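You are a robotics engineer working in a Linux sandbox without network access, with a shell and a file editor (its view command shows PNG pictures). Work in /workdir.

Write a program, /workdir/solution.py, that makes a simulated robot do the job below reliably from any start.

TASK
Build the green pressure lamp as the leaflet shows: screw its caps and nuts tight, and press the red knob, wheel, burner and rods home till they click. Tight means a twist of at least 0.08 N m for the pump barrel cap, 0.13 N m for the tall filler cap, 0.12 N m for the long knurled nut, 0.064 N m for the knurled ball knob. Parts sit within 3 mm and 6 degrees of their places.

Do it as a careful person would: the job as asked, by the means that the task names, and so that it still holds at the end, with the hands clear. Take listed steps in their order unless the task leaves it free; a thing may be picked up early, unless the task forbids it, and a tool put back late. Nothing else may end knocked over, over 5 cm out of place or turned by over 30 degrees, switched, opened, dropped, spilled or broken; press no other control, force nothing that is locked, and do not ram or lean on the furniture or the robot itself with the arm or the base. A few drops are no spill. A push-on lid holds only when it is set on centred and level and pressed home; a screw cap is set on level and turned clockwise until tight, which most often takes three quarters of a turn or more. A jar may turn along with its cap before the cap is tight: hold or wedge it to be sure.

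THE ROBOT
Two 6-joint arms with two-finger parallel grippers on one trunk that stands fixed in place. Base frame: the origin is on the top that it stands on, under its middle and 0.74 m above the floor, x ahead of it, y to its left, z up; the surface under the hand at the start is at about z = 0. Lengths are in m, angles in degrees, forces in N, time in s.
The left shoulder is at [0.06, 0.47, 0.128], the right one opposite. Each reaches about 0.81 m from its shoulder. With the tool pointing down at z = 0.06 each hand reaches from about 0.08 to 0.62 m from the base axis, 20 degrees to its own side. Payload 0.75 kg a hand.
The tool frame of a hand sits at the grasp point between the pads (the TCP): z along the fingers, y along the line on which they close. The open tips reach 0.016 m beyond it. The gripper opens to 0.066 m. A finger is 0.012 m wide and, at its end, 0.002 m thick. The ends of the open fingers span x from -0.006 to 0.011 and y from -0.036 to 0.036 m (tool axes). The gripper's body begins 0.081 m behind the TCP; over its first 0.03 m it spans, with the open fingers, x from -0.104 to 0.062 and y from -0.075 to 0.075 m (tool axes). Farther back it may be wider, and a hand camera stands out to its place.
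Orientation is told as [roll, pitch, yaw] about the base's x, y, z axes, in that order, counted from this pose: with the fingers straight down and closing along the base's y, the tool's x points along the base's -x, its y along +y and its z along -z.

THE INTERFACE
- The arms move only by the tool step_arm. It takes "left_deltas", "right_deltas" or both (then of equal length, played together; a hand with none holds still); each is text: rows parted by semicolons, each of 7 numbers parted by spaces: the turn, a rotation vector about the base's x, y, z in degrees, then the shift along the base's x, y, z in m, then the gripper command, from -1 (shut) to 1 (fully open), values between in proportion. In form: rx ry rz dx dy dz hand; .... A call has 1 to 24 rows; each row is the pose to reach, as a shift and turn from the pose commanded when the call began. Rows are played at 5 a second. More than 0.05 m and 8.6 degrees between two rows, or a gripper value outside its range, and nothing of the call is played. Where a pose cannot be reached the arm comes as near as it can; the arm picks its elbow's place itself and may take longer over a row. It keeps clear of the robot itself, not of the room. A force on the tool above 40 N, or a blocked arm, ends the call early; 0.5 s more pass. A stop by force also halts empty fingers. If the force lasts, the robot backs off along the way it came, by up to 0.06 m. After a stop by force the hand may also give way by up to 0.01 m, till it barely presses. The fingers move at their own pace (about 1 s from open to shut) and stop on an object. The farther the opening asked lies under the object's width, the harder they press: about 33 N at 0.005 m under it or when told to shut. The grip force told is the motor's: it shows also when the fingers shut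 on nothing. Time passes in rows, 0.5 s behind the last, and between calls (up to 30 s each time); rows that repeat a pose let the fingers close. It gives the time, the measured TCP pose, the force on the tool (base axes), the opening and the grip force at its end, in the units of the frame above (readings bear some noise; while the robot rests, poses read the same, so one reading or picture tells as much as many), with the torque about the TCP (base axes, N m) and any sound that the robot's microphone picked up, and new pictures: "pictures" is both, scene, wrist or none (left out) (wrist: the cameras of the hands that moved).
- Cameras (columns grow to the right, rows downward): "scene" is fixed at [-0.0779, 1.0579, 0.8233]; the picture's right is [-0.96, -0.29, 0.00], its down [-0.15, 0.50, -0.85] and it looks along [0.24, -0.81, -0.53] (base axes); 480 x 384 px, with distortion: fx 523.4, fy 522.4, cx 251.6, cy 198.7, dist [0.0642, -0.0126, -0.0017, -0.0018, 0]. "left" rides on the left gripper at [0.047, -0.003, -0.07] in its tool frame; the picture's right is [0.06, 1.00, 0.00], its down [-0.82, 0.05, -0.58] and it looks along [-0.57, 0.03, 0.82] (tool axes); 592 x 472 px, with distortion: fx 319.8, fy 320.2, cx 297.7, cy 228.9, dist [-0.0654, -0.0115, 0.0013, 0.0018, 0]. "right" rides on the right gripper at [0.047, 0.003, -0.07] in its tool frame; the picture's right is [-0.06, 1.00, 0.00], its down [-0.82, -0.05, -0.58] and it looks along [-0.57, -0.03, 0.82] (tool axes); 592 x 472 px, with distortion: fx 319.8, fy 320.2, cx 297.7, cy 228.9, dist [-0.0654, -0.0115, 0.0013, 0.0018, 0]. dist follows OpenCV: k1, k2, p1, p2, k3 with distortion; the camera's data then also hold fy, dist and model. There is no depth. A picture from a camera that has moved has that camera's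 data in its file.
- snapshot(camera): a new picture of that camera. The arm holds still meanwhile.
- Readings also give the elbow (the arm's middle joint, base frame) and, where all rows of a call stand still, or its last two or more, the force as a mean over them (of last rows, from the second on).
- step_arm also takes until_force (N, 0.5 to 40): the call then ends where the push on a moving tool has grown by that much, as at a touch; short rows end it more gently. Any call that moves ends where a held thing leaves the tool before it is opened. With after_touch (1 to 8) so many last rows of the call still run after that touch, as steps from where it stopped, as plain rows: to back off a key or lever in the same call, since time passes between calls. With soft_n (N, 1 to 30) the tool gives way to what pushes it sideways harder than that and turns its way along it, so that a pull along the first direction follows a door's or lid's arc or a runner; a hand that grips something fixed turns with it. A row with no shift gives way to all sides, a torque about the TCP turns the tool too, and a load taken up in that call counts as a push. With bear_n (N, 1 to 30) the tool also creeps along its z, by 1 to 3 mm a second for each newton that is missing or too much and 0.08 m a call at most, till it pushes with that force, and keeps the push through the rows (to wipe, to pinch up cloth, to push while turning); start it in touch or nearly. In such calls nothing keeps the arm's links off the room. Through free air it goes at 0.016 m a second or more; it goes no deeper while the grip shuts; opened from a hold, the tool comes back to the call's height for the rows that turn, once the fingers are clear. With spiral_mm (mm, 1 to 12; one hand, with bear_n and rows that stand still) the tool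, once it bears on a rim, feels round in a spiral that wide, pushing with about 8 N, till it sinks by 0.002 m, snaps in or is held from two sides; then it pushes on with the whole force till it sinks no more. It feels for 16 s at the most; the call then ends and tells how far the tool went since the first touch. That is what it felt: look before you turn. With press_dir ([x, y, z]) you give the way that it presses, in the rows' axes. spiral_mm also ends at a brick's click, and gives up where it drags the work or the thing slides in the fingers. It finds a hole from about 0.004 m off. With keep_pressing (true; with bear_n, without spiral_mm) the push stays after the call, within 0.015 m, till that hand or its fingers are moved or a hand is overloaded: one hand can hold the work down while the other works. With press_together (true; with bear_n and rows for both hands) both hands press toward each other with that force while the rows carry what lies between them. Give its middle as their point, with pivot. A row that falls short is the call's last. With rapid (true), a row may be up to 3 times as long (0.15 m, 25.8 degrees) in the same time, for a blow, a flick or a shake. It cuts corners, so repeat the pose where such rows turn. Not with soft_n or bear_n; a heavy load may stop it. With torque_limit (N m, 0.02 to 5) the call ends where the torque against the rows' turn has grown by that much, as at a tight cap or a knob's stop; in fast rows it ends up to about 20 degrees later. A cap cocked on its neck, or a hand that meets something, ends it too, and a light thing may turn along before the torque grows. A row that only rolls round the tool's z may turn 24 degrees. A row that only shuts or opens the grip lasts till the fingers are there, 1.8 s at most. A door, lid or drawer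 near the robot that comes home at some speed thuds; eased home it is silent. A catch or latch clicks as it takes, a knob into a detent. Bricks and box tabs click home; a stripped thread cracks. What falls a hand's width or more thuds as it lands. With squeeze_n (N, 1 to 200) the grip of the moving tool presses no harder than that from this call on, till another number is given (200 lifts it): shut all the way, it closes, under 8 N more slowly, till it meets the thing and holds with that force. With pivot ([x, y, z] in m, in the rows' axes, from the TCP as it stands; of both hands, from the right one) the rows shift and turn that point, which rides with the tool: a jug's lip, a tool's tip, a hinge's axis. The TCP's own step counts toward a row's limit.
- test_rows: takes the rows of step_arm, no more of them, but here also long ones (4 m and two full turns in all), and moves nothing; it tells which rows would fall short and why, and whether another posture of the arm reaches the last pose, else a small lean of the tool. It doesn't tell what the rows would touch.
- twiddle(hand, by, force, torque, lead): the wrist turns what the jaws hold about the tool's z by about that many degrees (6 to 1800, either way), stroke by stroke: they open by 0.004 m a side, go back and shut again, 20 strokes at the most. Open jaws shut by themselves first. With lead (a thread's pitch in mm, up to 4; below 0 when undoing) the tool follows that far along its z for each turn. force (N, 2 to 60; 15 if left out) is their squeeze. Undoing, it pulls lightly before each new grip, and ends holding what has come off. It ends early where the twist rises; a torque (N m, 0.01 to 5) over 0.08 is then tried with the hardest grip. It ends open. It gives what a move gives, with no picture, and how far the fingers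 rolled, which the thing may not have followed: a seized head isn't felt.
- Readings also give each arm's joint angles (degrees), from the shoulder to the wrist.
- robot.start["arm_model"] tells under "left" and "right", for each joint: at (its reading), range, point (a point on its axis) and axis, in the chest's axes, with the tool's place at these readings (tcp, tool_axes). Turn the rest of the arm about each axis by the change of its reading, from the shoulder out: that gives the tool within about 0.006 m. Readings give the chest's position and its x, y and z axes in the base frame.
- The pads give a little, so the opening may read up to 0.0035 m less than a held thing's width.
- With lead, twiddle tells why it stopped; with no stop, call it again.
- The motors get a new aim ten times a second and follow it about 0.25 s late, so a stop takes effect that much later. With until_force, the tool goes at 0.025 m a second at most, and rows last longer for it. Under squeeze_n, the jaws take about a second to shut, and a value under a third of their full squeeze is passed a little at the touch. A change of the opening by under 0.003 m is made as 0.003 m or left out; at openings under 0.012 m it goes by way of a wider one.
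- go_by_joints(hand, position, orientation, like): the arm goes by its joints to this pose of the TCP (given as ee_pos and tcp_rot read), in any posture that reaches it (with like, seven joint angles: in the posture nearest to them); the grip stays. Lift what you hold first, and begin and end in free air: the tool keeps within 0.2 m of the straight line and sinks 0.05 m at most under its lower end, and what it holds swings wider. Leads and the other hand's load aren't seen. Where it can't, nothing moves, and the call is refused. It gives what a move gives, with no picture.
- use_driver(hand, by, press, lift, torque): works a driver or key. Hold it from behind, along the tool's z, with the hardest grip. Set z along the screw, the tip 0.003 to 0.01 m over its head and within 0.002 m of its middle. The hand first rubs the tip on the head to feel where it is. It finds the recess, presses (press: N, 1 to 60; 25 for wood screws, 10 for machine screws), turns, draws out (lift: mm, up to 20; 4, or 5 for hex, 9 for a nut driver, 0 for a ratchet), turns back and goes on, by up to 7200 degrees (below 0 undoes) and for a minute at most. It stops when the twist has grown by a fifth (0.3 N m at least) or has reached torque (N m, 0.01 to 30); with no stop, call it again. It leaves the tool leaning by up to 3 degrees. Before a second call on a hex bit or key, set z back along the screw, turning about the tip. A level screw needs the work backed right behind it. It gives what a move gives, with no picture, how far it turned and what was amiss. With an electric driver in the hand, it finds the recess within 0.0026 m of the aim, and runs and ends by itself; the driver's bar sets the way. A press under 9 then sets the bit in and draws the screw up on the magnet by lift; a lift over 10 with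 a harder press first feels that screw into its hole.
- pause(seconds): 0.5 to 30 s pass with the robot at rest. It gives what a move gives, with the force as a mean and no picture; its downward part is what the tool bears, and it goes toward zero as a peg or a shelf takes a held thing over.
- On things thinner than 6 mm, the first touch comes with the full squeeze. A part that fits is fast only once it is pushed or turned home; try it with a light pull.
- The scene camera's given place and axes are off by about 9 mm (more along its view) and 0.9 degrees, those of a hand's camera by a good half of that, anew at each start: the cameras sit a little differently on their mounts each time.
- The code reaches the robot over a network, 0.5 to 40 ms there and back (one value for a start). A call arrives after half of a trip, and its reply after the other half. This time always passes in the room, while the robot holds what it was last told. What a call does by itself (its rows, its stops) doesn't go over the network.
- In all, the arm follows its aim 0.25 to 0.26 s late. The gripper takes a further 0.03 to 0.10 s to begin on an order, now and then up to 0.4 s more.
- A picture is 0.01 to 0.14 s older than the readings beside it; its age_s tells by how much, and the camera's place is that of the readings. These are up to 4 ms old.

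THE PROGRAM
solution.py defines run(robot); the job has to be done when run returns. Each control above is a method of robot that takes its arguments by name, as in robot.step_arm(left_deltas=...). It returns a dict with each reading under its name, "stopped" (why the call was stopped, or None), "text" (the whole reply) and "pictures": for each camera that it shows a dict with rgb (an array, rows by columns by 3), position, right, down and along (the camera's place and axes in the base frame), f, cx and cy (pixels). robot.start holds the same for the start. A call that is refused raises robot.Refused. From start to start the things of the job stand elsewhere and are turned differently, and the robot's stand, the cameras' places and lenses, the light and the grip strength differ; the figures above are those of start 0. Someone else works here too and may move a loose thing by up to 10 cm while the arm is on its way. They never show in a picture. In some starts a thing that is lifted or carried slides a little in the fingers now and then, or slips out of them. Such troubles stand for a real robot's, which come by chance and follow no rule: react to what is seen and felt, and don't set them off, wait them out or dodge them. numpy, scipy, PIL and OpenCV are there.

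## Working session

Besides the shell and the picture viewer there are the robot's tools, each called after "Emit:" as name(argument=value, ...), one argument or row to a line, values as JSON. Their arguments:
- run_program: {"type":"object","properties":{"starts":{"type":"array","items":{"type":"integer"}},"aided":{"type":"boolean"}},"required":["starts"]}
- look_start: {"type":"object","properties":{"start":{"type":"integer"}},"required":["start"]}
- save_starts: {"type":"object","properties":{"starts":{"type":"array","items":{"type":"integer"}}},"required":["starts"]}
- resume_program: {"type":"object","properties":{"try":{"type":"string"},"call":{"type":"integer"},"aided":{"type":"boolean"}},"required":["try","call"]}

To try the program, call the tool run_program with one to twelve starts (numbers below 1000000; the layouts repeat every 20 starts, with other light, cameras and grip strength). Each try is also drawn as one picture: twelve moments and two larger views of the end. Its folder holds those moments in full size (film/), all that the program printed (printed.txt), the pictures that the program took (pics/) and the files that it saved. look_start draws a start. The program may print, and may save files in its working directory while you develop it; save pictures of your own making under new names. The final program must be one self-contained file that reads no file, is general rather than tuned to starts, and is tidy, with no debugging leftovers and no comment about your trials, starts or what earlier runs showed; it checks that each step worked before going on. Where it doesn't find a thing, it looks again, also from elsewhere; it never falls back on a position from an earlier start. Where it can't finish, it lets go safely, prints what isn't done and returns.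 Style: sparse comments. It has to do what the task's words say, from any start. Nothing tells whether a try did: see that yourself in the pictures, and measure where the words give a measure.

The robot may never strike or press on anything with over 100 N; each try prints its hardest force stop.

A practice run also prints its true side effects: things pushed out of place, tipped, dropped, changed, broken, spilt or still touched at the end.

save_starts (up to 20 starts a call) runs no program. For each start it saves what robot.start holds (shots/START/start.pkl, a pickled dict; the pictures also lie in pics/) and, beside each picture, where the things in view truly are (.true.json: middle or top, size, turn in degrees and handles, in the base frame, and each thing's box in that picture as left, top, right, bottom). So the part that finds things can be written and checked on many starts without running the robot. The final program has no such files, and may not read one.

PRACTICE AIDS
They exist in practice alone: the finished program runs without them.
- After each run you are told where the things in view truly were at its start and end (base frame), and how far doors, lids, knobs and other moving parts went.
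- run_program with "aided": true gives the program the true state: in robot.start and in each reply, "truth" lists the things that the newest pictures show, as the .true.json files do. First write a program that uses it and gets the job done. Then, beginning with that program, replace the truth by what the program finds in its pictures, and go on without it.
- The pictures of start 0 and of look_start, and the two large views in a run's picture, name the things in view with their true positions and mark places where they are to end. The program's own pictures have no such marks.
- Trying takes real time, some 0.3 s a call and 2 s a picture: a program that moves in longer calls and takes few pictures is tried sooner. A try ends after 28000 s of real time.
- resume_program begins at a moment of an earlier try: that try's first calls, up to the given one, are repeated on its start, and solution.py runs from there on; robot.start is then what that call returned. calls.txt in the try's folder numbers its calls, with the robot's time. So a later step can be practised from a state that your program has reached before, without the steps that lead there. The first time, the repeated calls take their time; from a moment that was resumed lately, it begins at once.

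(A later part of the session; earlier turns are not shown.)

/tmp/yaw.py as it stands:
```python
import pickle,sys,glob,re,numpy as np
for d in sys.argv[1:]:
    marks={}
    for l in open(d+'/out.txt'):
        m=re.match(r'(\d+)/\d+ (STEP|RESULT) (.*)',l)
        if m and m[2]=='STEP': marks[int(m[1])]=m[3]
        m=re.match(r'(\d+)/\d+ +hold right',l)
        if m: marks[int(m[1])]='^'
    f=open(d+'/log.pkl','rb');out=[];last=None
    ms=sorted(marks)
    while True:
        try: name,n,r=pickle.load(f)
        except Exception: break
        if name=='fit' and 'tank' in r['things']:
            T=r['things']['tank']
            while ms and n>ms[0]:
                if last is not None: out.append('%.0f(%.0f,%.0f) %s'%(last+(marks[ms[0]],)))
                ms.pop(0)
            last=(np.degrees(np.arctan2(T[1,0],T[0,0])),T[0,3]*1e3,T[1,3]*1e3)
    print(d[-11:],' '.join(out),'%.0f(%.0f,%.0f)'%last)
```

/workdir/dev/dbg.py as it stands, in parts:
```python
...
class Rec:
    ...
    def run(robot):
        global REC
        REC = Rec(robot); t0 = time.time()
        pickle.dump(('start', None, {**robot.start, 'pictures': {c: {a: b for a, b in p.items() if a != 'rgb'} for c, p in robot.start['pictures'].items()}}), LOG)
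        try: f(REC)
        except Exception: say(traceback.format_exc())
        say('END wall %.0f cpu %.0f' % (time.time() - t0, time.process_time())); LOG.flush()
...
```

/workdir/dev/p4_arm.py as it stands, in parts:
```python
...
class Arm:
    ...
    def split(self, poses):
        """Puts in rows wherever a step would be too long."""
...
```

```bash
cd /workdir/runs; for s in 40 41 42 43 44 45 46 48 49 50 53 54; do echo "== $s $(grep -E 'SURVEY' 015_start$s/out.txt | cut -c1-200)"; grep -E "RESULT" 015_start$s/out.txt | sed -E 's/.*RESULT (.*) (True|False) ([0-9]+)s.*/\1:\3\2/; s/True//' | tr '\n' ' '; grep END 015_start$s/out.txt; grep -E "TROUBLE|stopped|left the tool|thud" 015_start$s/out.txt | grep -v "torque" | cut -c1-150 | head -12; done
```

```text
== 40 28/37 SURVEY collar:0 globe:2 hood:1 burner:2 pump cap:0 knob:0 strainer:0 wheel:0 filler cap:1 nut:0 ball:(-162.9 -195.4 -0.2|-1.2 -0.6 -0.0)
plunger:58 pump cap:162 knob:58 strainer:43 wheel:64 filler cap:145 collar:58 plate:43 baffle:47 generator:36 nut:249 burner:100 rod 1:83 rod 2:103 rod 3:68 rod 4:73 globe:94 ring:63 hood:881False 2134/2471 END wall 3779 cpu 330
1723/1670 TROUBLE the right arm cannot reach that far 
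1730/1681 TROUBLE the hood is not where it was 
1830/1875 TROUBLE the hood is nowhere to be seen 
1930/2070 TROUBLE the hood is nowhere to be seen 
2030/2266 TROUBLE the hood is nowhere to be seen 
2130/2461 TROUBLE the hood is nowhere to be seen 
== 41 28/35 SURVEY collar:1 globe:1 hood:1 burner:1 pump cap:0 knob:1 strainer:0 wheel:0 filler cap:1 nut:1 ball:(-115.5 -55.2 12.4|1.6 -1.3 0.0)
plunger:64 pump cap:170 knob:62 strainer:41 wheel:69 filler cap:165 collar:58 plate:37 baffle:44 generator:38 nut:245 burner:75 rod 1:112 rod 2:110 rod 3:66 rod 4:58 globe:85 ring:71 hood:68 ball:466 2030/2148 END wall 4077 cpu 188
== 42 28/36 SURVEY collar:1 globe:0 hood:1 burner:1 pump cap:0 knob:0 strainer:0 wheel:1 filler cap:0 nut:1 ball:(-144.0 -283.0 -0.1|-1.4 0.1 -0.0)
plunger:57 pump cap:142 knob:101 strainer:38 wheel:70 filler cap:160 collar:55 plate:40 baffle:53 generator:42 nut:220 burner:124 rod 1:113 rod 2:117 rod 3:68 rod 4:60 globe:86 ring:116 hood:65 ball:553 2137/2324 END wall 4242 cpu 233
215/247 TROUBLE the knob is not where it was 
1593/1602    >> step_arm stopped in row 7 (left hand): the held thing left the tool; the commanded pose is now the measured one stopped in row 7 (left
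1593/1602 TROUBLE the left arm was stopped 
1746/1776 TROUBLE the fingers do not get round the ball 
1763/1801 TROUBLE the fingers do not get round the ball 
== 43 28/37 SURVEY collar:0 globe:3 hood:1 burner:2 pump cap:1 knob:1 strainer:1 wheel:1 filler cap:1 nut:1 ball:(-151.6 -25.9 -0.3|1.3 -1.7 0.0)
plunger:62 pump cap:168 knob:63 strainer:41 wheel:74 filler cap:165 collar:54 plate:51 baffle:50 generator:46 nut:277 burner:93 rod 1:118 rod 2:194 rod 3:84 rod 4:65 1844/2716 END wall 5161 cpu 1153
1322/1378 TROUBLE the rod 2 does not click 
1355/1419    >> step_arm stopped in row 1 (right hand): the force on the tool passed its limit at 40 N (the readings are from after the stop); the com
1361/1423 TROUBLE the rod 2 does not click 
1646/1711 TROUBLE the globe has slipped out 
1652/1724    >> step_arm stopped in row 21 (right hand): the force on the tool passed its limit at 40 N (the readings are from after the stop); the co
1658/1733    >> step_arm stopped in row 7 (right hand): the force on the tool passed its limit at 44 N (the readings are from after the stop); the com
1664/1746    >> step_arm stopped in row 7 (right hand): the force on the tool passed its limit at 41 N (the readings are from after the stop); the com
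1690/1816    >> step_arm stopped in row 13 (right hand): the force on the tool passed its limit at 44 N (the readings are from after the stop); the co
1755/2213 TROUBLE the globe is nowhere to be seen 
== 44 28/37 SURVEY collar:1 globe:1 hood:1 burner:1 pump cap:0 knob:0 strainer:1 wheel:0 filler cap:1 nut:1 ball:(-160.7 -128.7 0.1|-0.7 -1.4 -0.0)
plunger:62 pump cap:157 knob:61 strainer:36 wheel:65 filler cap:154 collar:49 plate:46 baffle:45 generator:37 nut:243 burner:128 rod 1:114 rod 2:128 rod 3:71 rod 4:73 globe:86 ring:170False 1695/1769 END wall 2914 cpu 221
1672/1703 TROUBLE no grasp serves for the ring 
1679/1727 TROUBLE no grasp serves for the ring 
1685/1741 TROUBLE no grasp serves for the ring 
1691/1754 TROUBLE no grasp serves for the ring 
== 45 28/36 SURVEY collar:0 globe:2 hood:1 burner:2 pump cap:0 knob:0 strainer:1 wheel:1 filler cap:0 nut:(-177.4 -121.5 11.2|-93.5 51.9 90.9) ball:(-183.1 -245.1 0.1|-0.3 0.4 -0.0)
plunger:59 pump cap:153 knob:54 strainer:40 wheel:67 filler cap:153 collar:62 plate:42 baffle:41 generator:45 nut:215 burner:118 rod 1:191False 1245/1284 END wall 2145 cpu 181
1196/1158 TROUBLE the rod 1 does not click 
1202/1166 TROUBLE the rod 1 is not where it was 
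1229/1265 TROUBLE no grasp serves for the rod 1 
1235/1269 TROUBLE no grasp serves for the rod 1 
1241/1274 TROUBLE no grasp serves for the rod 1 
== 46 28/35 SURVEY collar:1 globe:2 hood:1 burner:0 pump cap:0 knob:0 strainer:0 wheel:0 filler cap:1 nut:1 ball:(-175.7 -50.8 0.1|-0.1 -0.6 0.0)
plunger:57 pump cap:171 knob:44 strainer:42 wheel:64 filler cap:166 collar:55 plate:45 baffle:39 generator:44 nut:233 burner:130 rod 1:179False 1224/1312 END wall 2134 cpu 166
1169/1178    >> step_arm None heard: thud
1177/1197 TROUBLE the rod 1 is not where it was 
1202/1291 TROUBLE no grasp serves for the rod 1 
1208/1295 TROUBLE no grasp serves for the rod 1 
1214/1298 TROUBLE no grasp serves for the rod 1 
1220/1302 TROUBLE no grasp serves for the rod 1 
1222/1304 RESULT rod 1 False 179s (224.2 155.6 7.5|72.2 -68.6 70.9) ['heard: thud']
== 48 28/35 SURVEY collar:0 globe:2 hood:1 burner:1 pump cap:0 knob:0 strainer:1 wheel:0 filler cap:1 nut:0 ball:(-177.8 -238.5 0.0|-0.5 -0.2 0.0)
plunger:56 pump cap:161 knob:70 strainer:44 wheel:64 filler cap:166 collar:56 plate:64False 683/722 END wall 1242 cpu 96
642/660 TROUBLE the plate is not where it was 
655/690 TROUBLE no grasp serves for the plate 
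661/696 TROUBLE no grasp serves for the plate 
667/701 TROUBLE no grasp serves for the plate 
673/706 TROUBLE no grasp serves for the plate 
679/711 TROUBLE no grasp serves for the plate 
== 49 28/35 SURVEY collar:0 globe:1 hood:1 burner:2 pump cap:0 knob:1 strainer:0 wheel:0 filler cap:1 nut:1 ball:(-184.5 -156.2 0.9|-1.2 -1.6 -0.1)
plunger:60 pump cap:158 knob:38 strainer:52 wheel:59 filler cap:148 collar:56 plate:50 baffle:46 generator:40 nut:295 burner:128 rod 1:154 rod 2:72 rod 3:70 rod 4:70 globe:88 ring:70 hood:120 ball:448False 2330/2264 END wall 3796 cpu 237
1294/1286    >> step_arm stopped in row 1 (right hand): the force on the tool passed its limit at 40 N (the readings are from after the stop); the com
1298/1289 TROUBLE the rod 1 does not click 
1731/1716    >> step_arm stopped in row 11 (right hand): the held thing left the tool; the commanded pose is now the measured one heard: thud|stops so
1731/1716 TROUBLE the right arm was stopped on its way 
1818/1808 RESULT hood True 120s (0.7 -0.1 206.3|-0.0 -0.2 150.0) ['heard: thud']
1917/1884 TROUBLE the ball does not go on 
2041/1985 TROUBLE the ball does not go on 
2166/2087 TROUBLE the ball does not go on 
2288/2189 TROUBLE the ball does not go on 
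2296/2199    >> step_arm None heard: thud|stops so far: 1, the hardest at 40 N
2302/2206 TROUBLE the ball is not where it was 
2326/2254 TROUBLE the ball is not where it was 
== 50 28/35 SURVEY collar:0 globe:2 hood:1 burner:1 pump cap:0 knob:1 strainer:0 wheel:0 filler cap:1 nut:0 ball:(-103.5 -128.8 12.0|1.9 -1.3 0.0)
plunger:57 pump cap:162 knob:61 strainer:41 wheel:59 filler cap:133 collar:50 plate:40 baffle:46 generator:43 nut:279 burner:135 rod 1:73 rod 2:280False 1393/1501 END wall 2430 cpu 195
1255/1262    >> step_arm stopped in row 3 (left hand): the force on the tool passed its limit at 41 N (the readings are from after the stop); the comm
1255/1262 TROUBLE the left arm was stopped 
1336/1366 TROUBLE the rod 2 is not where it was 
1361/1422 TROUBLE the rod 2 is not where it was 
1375/1466 TROUBLE no grasp serves for the rod 2 
1382/1482 TROUBLE no grasp serves for the rod 2 
1389/1492 TROUBLE no grasp serves for the rod 2 
== 53 28/35 SURVEY collar:1 globe:1 hood:1 burner:2 pump cap:0 knob:1 strainer:0 wheel:1 filler cap:1 nut:1 ball:(-126.4 -185.4 12.0|-0.5 -1.2 0.0)
plunger:67 pump cap:139 knob:77 strainer:47 wheel:104 filler cap:148 collar:52 plate:44 baffle:42 generator:38 nut:207 burner:93 rod 1:126 rod 2:131 rod 3:70 rod 4:80 globe:92 ring:73 hood:71 ball:459 2058/2205 END wall 3686 cpu 202
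340/374 TROUBLE the wheel is not where it was 
== 54 28/36 SURVEY collar:1 globe:1 hood:1 burner:0 pump cap:0 knob:1 strainer:0 wheel:1 filler cap:1 nut:0 ball:(-182.1 -252.3 0.0|-0.6 0.6 0.0)
plunger:56 pump cap:152 knob:60 strainer:39 wheel:70 filler cap:140 collar:52 plate:50 baffle:47 generator:39 nut:248 burner:89 rod 1:128 rod 2:135 rod 3:60 rod 4:66 globe:94 ring:70 hood:69 ball:555 2128/2264 END wall 4234 cpu 196
1218/1221    >> step_arm stopped in row 5 (left hand): the force on the tool passed its limit at 45 N (the readings are from after the stop); the comm
1218/1221 TROUBLE the left arm was stopped 
2021/2122    >> step_arm stopped in row 7 (right hand): the held thing left the tool; the commanded pose is now the measured one stops so far: 1, the 
2100/2233    >> step_arm stopped in row 1 (right hand): the held thing left the tool; the commanded pose is now the measured one stops so far: 1, the 
```

```bash
cd /workdir/dev; cat /tmp/seg; cat > tw.py <<'E'
import sys,re,subprocess
for a in sys.argv[2:]:
  for n in sys.argv[1].split(','):
    L=subprocess.run(['/tmp/seg',a,n],capture_output=True,text=True).stdout.split('\n');o=[];cur=[];y0=None;ys=[]
    for l in L:
        if '   turn ' in l:
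            m=re.search(r'turn (\w+) (\S+) (\S+) .*twist (\S+) op \S+ ?(?:\[\((\S+),)?',l)
            if float(m[2])!=0:
                y=float(m[5]) if m[5] else None
                cur.append(('!%.0f:'%float(m[3]) if m[1]=='False' else '')+'%d'%round(100*float(m[4]))+('' if y is None or y0 is None or abs((y-y0+180)%360-180)>9 else '/%d'%-((y-y0+180)%360-180)));y0=y
        if ' stroke ' in l:
            z=re.search(r'\(\S+ \S+ (\S+)\|',l)[1];y=re.search(r'tank \((\S+) (\S+) (\S+)\|\S+ \S+ (\S+)\)',l);ys.append('%.0f'%float(y[4]))
            if len(cur)>3 or '!' in ''.join(cur): o.append(' '.join(cur)+' z'+z+('T' if 'True' in l else ''))
            cur=[]
        if 'TROUBLE' in l: o.append(l.split('TROUBLE')[1])
    print(a,n,'yaw',' '.join(ys if len(ys)<13 else ys[::3]+ys[-1:]),'::',' | '.join(o[-4:]))
E
R=015 python tw.py nut 40 41 42 43 44 45 46 49 50 53 54;  R=015 python tw.py ball 41 42 53 54
```

```text
#!/bin/bash
awk -v a="STEP $2\$" '$0~a{f=1;next} /STEP /{f=0} f' /workdir/runs/${R:-013}_start$1/out.txt
40 nut yaw -5 -5 -6 -6 -3 -3 -3 -3 -7 -7 :: !17:-15/8 9/-1 5/2 12/1 11/1 5/1 11/0 8/0 8/0 10/0 9/0 13/1 14/0 17/0 14/1 12/1 11/1 17/1 11/1 20/1 z115.9 | 12/0 20/2 20/1 24/1 z115.0T
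41 nut yaw -8 -8 -8 -8 -7 -7 -7 -7 -7 -11 :: !43:-11 8/1 15/1 16/2 14/1 21/1 23/2 z115.0T
42 nut yaw -7 -7 -7 -7 -7 -7 -6 -6 -6 :: !14:-14 10/1 13/1 12/1 14/2 19/1 20/1 21/1 z115.8T
43 nut yaw -12 -12 -18 -20 -21 -22 -22 -22 -22 -24 :: !27:-17 8/0 12/1 12/1 14/2 11/1 7/1 13/1 13/2 15/1 16/1 13/1 z115.5 | 13/1 16/1 20/2 18/1 20/2 21/1 20/2 22/1 z115.4T
44 nut yaw -6 -7 -7 -7 -6 -6 -7 -7 -7 -8 -8 :: -1 0 10 9/1 9/2 11/1 9/1 z115.1 | 13/1 13/2 11/1 10/1 16/1 19/1 17/0 18/0 20/1 z115.5 | 14/0 19/0 17/1 22/0 17/0 15/0 15/1 22/0 18/0 z115.6 | 16/0 21/0 18/0 15/1 18/0 17/0 20/0 12/0 17/1 z115.6T
45 nut yaw -11 -11 -10 -9 -9 -8 -7 -6 -6 -9 :: !35:-24 14/0 14/1 9/1 13/1 16/2 14/0 19/1 20/1 18/1 z115.7 | 1/1 16/1 24/1 23/2 z115.8T
46 nut yaw 0 0 0 1 1 1 1 1 0 -1 :: !11:-20 2/0 13/1 15/1 14/1 16/1 12/1 16/0 16/0 8/1 20/0 z115.1 | 8/0 -3/3 -2/1 2/1 6/2 !15:-5/5 14/0 21/1 16/0 20/0 22/0 z113.9T
49 nut yaw -16 -15 -16 -16 -15 -16 -15 -15 -16 -16 -18 :: !34:-26 5/0 15/1 18/2 17/1 15/2 18/0 22/1 16/1 16/0 13/1 z115.2 | 17/-1 18/1 12/0 13/0 12/0 8/0 6/0 6/0 4/0 z115.3 | 8/0 13/2 14/0 18/1 14/0 12/0 14/1 7/0 8/0 2/0 z115.2T
50 nut yaw -9 -9 -8 -9 -8 -8 -7 -7 -7 -7 -7 :: !38:-19 15/0 11/2 11/1 9/1 12/2 14/1 11/1 13/2 13/1 z114.6 | 11/0 15/1 16/2 17/1 13/2 18/1 15/0 15/1 16/1 z114.4 | 17/0 16/1 18/2 13/1 16/2 16/1 20/2 15/1 17/1 z114.4T
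53 nut yaw -8 -8 -8 -7 -7 -7 -7 -7 -6 :: !41:-9 13/1 17/1 19/1 23/2 z114.3T
54 nut yaw -8 -8 -8 -8 -8 -8 -7 -7 -8 -8 :: 4 1 9 7/1 14/2 7/1 11/2 z115.1 | -8/-1 0/0 0/0 3/0 11/1 7/1 11/1 12/1 14/1 10/2 11/1 13/1 12/2 17/1 7/2 16/1 z114.9 | 11/0 7/1 8/0 7/0 2/0 0/0 2/0 !29:-21 8/0 14/0 19/1 11/1 18/1 19/1 24/1 z114.9T
41 ball yaw -10 -10 -11 -12 -11 -11 -10 -10 -9 -9 :: -6 10 13 12 12 8 z259.4
42 ball yaw -6 -6 -6 -6 -6 -6 -6 -6 -6 -5 -6 ::  the fingers do not get round the ball  |  the fingers do not get round the ball  | 6 10 8 10 14 9 z260.6 | 11 8 13 11 31 z260.5T
53 ball yaw -20 -20 -21 -22 -24 -24 -25 -26 -26 -26 -26 :: !40:-26 5 8 3 -5 28 24 z259.5T
54 ball yaw -7 -7 -7 -8 -8 -8 -7 -7 -10 -17 :: !22:-24 -2 -1 -3 0 -3 0 4 z259.7 | !1:-26 7 8 6 4 4 8 7 6 5 6 14 13 13 -6 3 0 9 11 2 z259.7 | 3 3 1 1 4 15 2 17 6 3 -2 5 8 !106:-7 3 2 z259.8 | -3 4 -1 1 9 11 22 z259.8T
```

```bash
cd /workdir/dev; R=015 python tw.py "pump cap" 40 41 42 43 44 45 46 48 49 50 53 54;  R=015 python tw.py "filler cap" 40 41 42 43 44 45 46 48 49 50 53 54; python /tmp/yaw.py ../runs/015_start{45,49,53} | sed 's/([-0-9,]*)//g'
```

```text
40 pump cap yaw -0 -1 -1 -4 -4 -4 -6 :: 5 !119:-22 4/0 13/1 22/1 z68.0T
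41 pump cap yaw -0 -1 -1 -1 -1 -1 -0 -3 :: !40:-22 8/1 12/1 10/1 10/2 10/1 18/1 18/1 z68.0T
42 pump cap yaw -0 -0 -1 -1 -0 -1 :: -1 -3 !170:-21 6/0 11/1 15/1 19/1 z68.1T
43 pump cap yaw -1 -2 -3 -3 -4 -5 -6 -8 :: !41:-14 10/0 10/1 13/2 11/1 10/2 11/1 13/1 17/1 18/1 z68.1T
44 pump cap yaw -1 1 2 2 3 0 :: -5 -4 !171:-18 2/0 13/1 11/1 35/1 z67.6T
45 pump cap yaw -1 -1 -2 -2 -2 -3 -4 :: -2 !102:-22 -1/0 15/1 20/1 z67.9T
46 pump cap yaw -0 -2 -5 -5 -5 -4 -4 -5 -6 :: !27:-18 12/0 11/1 12/2 9/1 8/2 8/2 13/1 11/1 17/0 z67.8
48 pump cap yaw 0 -0 -0 0 -1 0 -9 :: 5 !88:-21 13/0 24/1 z67.7T
49 pump cap yaw -1 -2 -4 -5 -5 -6 -6 :: 1 !107:-16 14/1 34/0 z68.1T
50 pump cap yaw 0 -1 -2 -5 -6 -6 -7 -12 :: !45:-23 2/0 18/1 22/1 z67.9T
53 pump cap yaw -2 -2 -2 -2 -2 -5 :: 1 3 !171:-22 4/0 25/1 22/1 z68.2T
54 pump cap yaw -1 -1 -1 -2 -2 -5 :: -1 3 10 15/2 15/1 18/1 z67.3T
40 filler cap yaw -7 -6 -7 -6 -5 -4 -5 :: !14:-16 7/0 9/1 11/2 16/1 18/1 23/1 27/2 z69.0T
41 filler cap yaw -1 -2 -2 -3 -3 -3 -8 -9 :: !10:-17 14/0 15/1 18/2 19/1 21/1 10/2 10/1 13/2 8/1 z69.1
42 filler cap yaw -2 -2 0 -0 -0 -2 -7 :: !85:-23 10/0 26/0 27/2 z69.7T
43 filler cap yaw -10 -9 -10 -10 -10 -12 -11 :: !42:-17 5/0 13/1 17/1 15/1 16/1 22/1 28/1 z69.0T
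44 filler cap yaw -1 0 1 1 -5 -4 -5 :: !12:-15 15/0 21/1 24/2 z68.7T
45 filler cap yaw -6 -6 -7 -7 -7 -7 -9 -11 :: !17:-14 10/0 5/1 21/2 22/1 5/2 20/0 10/1 15/0 21/1 18/0 z69.1
46 filler cap yaw -5 -4 -4 -4 -4 -4 -0 :: -5 !112:-26 16/0 22/1 25/1 z69.4T
48 filler cap yaw -9 -10 -10 -9 -8 -9 -9 :: -5 -5 !163:-13 15/0 25/1 27/1 z69.5T
49 filler cap yaw -6 -6 -7 -7 -6 -6 -17 :: -5 !105:-20 11/0 17/1 18/1 19/2 10/2 15/1 26/1 17/2 z69.9T
50 filler cap yaw -12 -11 -12 -11 -10 -11 :: 0 -3 13 19/1 27/1 z69.5T
53 filler cap yaw -5 -5 -4 -4 -1 -4 -8 :: 1 !103:-25 9/0 9/1 16/0 18/1 15/1 18/2 21/1 25/1 z69.5T
54 filler cap yaw -10 -10 -9 -10 -8 -6 -9 :: !14:-18/6 13/1 9/1 17/1 22/2 14/2 26/1 29/1 z68.8T
015_start45 -0 plunger 0 pump cap 1 ^ -4 knob -4 ^ -4 strainer -5 wheel -5 ^ -5 filler cap -5 ^ -11 collar -10 plate -11 baffle -11 generator -11 nut -11 ^ -9 burner -9 ^ -9 rod 1 -10 ^ -4
015_start49 -0 plunger 0 pump cap 0 ^ -6 knob -6 strainer -6 wheel -6 ^ -6 filler cap -7 ^ -17 collar -16 plate -16 baffle -16 generator -16 nut -16 ^ -18 burner -19 ^ -19 rod 1 -19 ^ -21 ^ -21 rod 2 -21 ^ -21 rod 3 -21 ^ -20 rod 4 -21 ^ -21 globe -21 ring -21 hood -21 ball -21
015_start53 -0 plunger -1 pump cap -2 ^ -5 knob -5 ^ -5 strainer -5 wheel -5 ^ -5 filler cap -4 ^ -8 collar -8 plate -7 baffle -8 generator -8 nut -8 ^ -6 burner -13 ^ -20 rod 1 -20 ^ -20 rod 2 -20 ^ -20 rod 3 -20 ^ -20 rod 4 -20 ^ -21 globe -21 ring -21 hood -21 ball -20 ^ -25
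```

```bash
cd /workdir/dev; export R=015; /tmp/seg 48 plate | grep -vE "creep" | cut -c1-210 | head -50
```

```text
639/651   plan plate left to tank (0.0 0.0 110.2|0.0 0.0 0.0) cost 1.8 = 0.7 + 1.1 lean -20 turn 75>75 [ -60.   23.   77.  -17.   68. -116.] total 1.8
639/651   watch 54 best 0.77 own 0.05 far 0.17
642/660   fit l642 22 0.23 [632] cam 1.3 
642/660   fit l642 8 0.00 [] cam 0.0 
642/660   fit l642 22 0.23 [637] cam 1.5 
642/660   fit l642 22 0.23 [637] cam 1.7 
642/660   fit l642 22 0.23 [640] cam 1.7 
642/660   fit l642 22 0.23 [641] cam 1.8 
642/660   fit l642 22 0.23 [640] cam 1.8 
642/660   fit l642 22 0.23 [640] cam 1.8 
642/660   fit l642 ['plate'] 0.19 [692] cam 0.5 plate 0.7
642/660   fit l642 ['plate'] 0.19 [697] cam 0.1 plate 1.3
642/660   fit l642 ['plate'] 0.19 [697] cam 0.0 plate 1.3
642/660 TROUBLE the plate is not where it was 
647/669   fit l647 21 0.42 [1038] cam 0.6 
647/669   fit l647 8 0.58 [250] cam 0.4 tank 2.1 plunger 2.1 knob 2.1 strainer 2.0 wheel 2.0 pump cap 2.1 filler cap 2.0 collar 2.0
647/669   fit l647 21 0.42 [1030] cam 0.6 tank 1.5 plunger 1.5 knob 1.5 strainer 1.5 wheel 1.6 pump cap 1.5 filler cap 1.5 collar 1.5
649/673   fit l649 21 0.34 [658] cam 0.5 
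649/673   fit l649 8 0.44 [84] cam 0.1 tank 0.6 strainer 1.1 wheel 1.0 filler cap 1.1 collar 0.6
649/673   fit l649 21 0.35 [657] cam 0.9 tank 0.8 plunger 0.8 knob 0.8 strainer 0.7 wheel 0.8 pump cap 0.8 filler cap 0.7 collar 0.8
649/673   fit l649 21 0.35 [658] cam 0.9 tank 0.9 plunger 0.9 knob 0.9 strainer 1.0 wheel 1.1 pump cap 0.9 filler cap 1.0 collar 0.9
649/673   fit l649 21 0.34 [658] cam 1.0 tank 1.1 plunger 1.1 knob 1.1 strainer 1.2 wheel 1.4 pump cap 1.1 filler cap 1.2 collar 1.1
649/673   fit l649 21 0.33 [658] cam 0.9 tank 1.2 plunger 1.2 knob 1.2 strainer 1.3 wheel 1.5 pump cap 1.2 filler cap 1.3 collar 1.2
649/673   fit l649 21 0.33 [658] cam 0.9 tank 1.2 plunger 1.2 knob 1.2 strainer 1.3 wheel 1.5 pump cap 1.2 filler cap 1.3 collar 1.2
649/673   fit l649 21 0.33 [658] cam 1.0 tank 1.2 plunger 1.2 knob 1.2 strainer 1.3 wheel 1.5 pump cap 1.2 filler cap 1.3 collar 1.2
651/676   fit l651 21 0.34 [551] cam 0.3 
651/676   fit l651 8 0.47 [47] cam 0.2 tank 1.5 plunger 2.0 knob 2.0 strainer 1.4 wheel 0.7 pump cap 2.0 filler cap 1.4 collar 1.4
651/676   fit l651 21 0.35 [550] cam 0.3 plunger 0.5 knob 0.5 pump cap 0.5
651/676   fit l651 21 0.35 [551] cam 0.6 tank 1.2 plunger 1.2 knob 1.2 strainer 1.3 wheel 0.6 pump cap 1.2 filler cap 1.3 collar 1.1
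651/676   fit l651 21 0.34 [551] cam 0.9 tank 1.6 plunger 1.6 knob 1.6 strainer 1.8 wheel 0.9 pump cap 1.6 filler cap 1.8 collar 1.6
651/676   fit l651 21 0.34 [551] cam 1.2 tank 1.7 plunger 1.7 knob 1.7 strainer 2.0 wheel 0.9 pump cap 1.7 filler cap 2.0 collar 1.7
651/676   fit l651 21 0.34 [551] cam 1.2 tank 1.7 plunger 1.7 knob 1.7 strainer 2.0 wheel 0.9 pump cap 1.7 filler cap 2.0 collar 1.7
651/676   fit l651 21 0.34 [551] cam 1.3 tank 1.7 plunger 1.7 knob 1.7 strainer 2.1 wheel 0.9 pump cap 1.7 filler cap 2.1 collar 1.7
651/676   find plate 0.06 (110.1 174.9 24.7|-179.8 -0.5 0.7) plate -0.17 (110.1 174.8 21.9|-0.0 0.4 -0.0) plate -0.17 (110.1 174.8 21.9|-0.0 0.4 -0.0)
653/686   fit l653 21 0.37 [507] cam 0.3 
653/686   fit l653 8 0.47 [102] cam 0.2 tank 0.8 strainer 1.2 wheel 1.0 filler cap 1.2 collar 0.8
653/686   fit l653 21 0.37 [506] cam 0.3 tank 1.2 plunger 1.2 knob 1.2 strainer 1.1 wheel 1.2 pump cap 1.2 filler cap 1.1 collar 1.1
653/686   inspect plate [0.45] [307.] [0.12] (110.2 174.6 24.6|-180.0 -0.1 0.7)
655/690   fit r655 21 0.62 [586] cam 0.5 
655/690   inspect plate [0.56] [612.] [0.23] (110.2 174.5 24.6|-179.7 -0.4 0.5)
655/690 TROUBLE no grasp serves for the plate 
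659/694   fit l659 21 0.35 [405] cam 0.1 
659/694   fit l659 8 0.41 [81] cam 0.2 tank 1.8 plunger 1.9 knob 1.9 strainer 2.0 wheel 2.4 pump cap 1.9 filler cap 2.0 collar 1.8
659/694   fit l659 21 0.35 [404] cam 0.2 plunger 0.8 knob 0.8 wheel 0.8 pump cap 0.8
659/694   fit l659 21 0.35 [405] cam 0.5 
659/694   fit l659 21 0.35 [405] cam 0.7 tank 0.7 plunger 0.7 knob 0.7 strainer 0.6 wheel 0.7 pump cap 0.7 filler cap 0.6 collar 0.7
659/694   fit l659 21 0.35 [405] cam 0.9 tank 1.8 plunger 2.0 knob 2.0 strainer 1.7 wheel 2.1 pump cap 2.0 filler cap 1.7 collar 1.8
659/694   fit l659 21 0.35 [405] cam 0.9 tank 1.8 plunger 2.0 knob 2.0 strainer 1.7 wheel 2.1 pump cap 2.0 filler cap 1.7 collar 1.8
659/694   fit l659 21 0.34 [405] cam 1.0 tank 2.3 plunger 2.7 knob 2.7 strainer 2.2 wheel 3.1 pump cap 2.7 filler cap 2.2 collar 2.2
659/694   inspect plate [0.45] [307.] [0.12] (110.0 174.4 24.6|-180.0 -0.1 0.6)
```

```bash
cd /workdir/dev && ls && wc -l p*.py && ls /workdir/runs | tail -20
```

```text
__pycache__
an1.py
armfit.py
armfit2.py
ba.py
ba11.pkl
ba2.pkl
ba2.py
ba3.py
bak13
build.py
cams11.pkl
col.py
col2.py
crops.py
dbg.py
ed.py
exp1.py
exp2.py
exp3.py
exp4.py
exp5.py
exp6.py
exp7.py
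exp8.py
exp9.py
fing0.py
fing1.py
found.pkl
fric.py
kin.py
lib0.py
measure.py
models0.py
off.py
old_p9.txt
old_pa.txt
p0_head.py
p1_shapes.py
p2_models.py
p3_view.py
p4_arm.py
p5_world.py
p6_find.py
p7_plan.py
p8_survey.py
p9_grasp.py
pa_hands.py
params.json
params_ba.json
pb_job.py
reg.pkl
reg.py
replay.py
sfm.py
sfm11.pkl
sheet.py
t0.py
t_find.py
t_grasp.py
t_job.py
t_lock.py
t_plan.py
t_reg.py
t_reg2.py
t_watch.py
tw.py
v1.py
v2.py
v3.py
v4.py
v5.py
   101 p0_head.py
   117 p1_shapes.py
    97 p2_models.py
   185 p3_view.py
   225 p4_arm.py
   204 p5_world.py
   185 p6_find.py
   241 p7_plan.py
   124 p8_survey.py
   273 p9_grasp.py
   291 pa_hands.py
    87 pb_job.py
  2130 total
013_start39
013_start47
014_start0
014_start1
014_start2
014_start3
014_start4
014_start5
015_start40
015_start41
015_start42
015_start43
015_start44
015_start45
015_start46
015_start48
015_start49
015_start50
015_start53
015_start54
```

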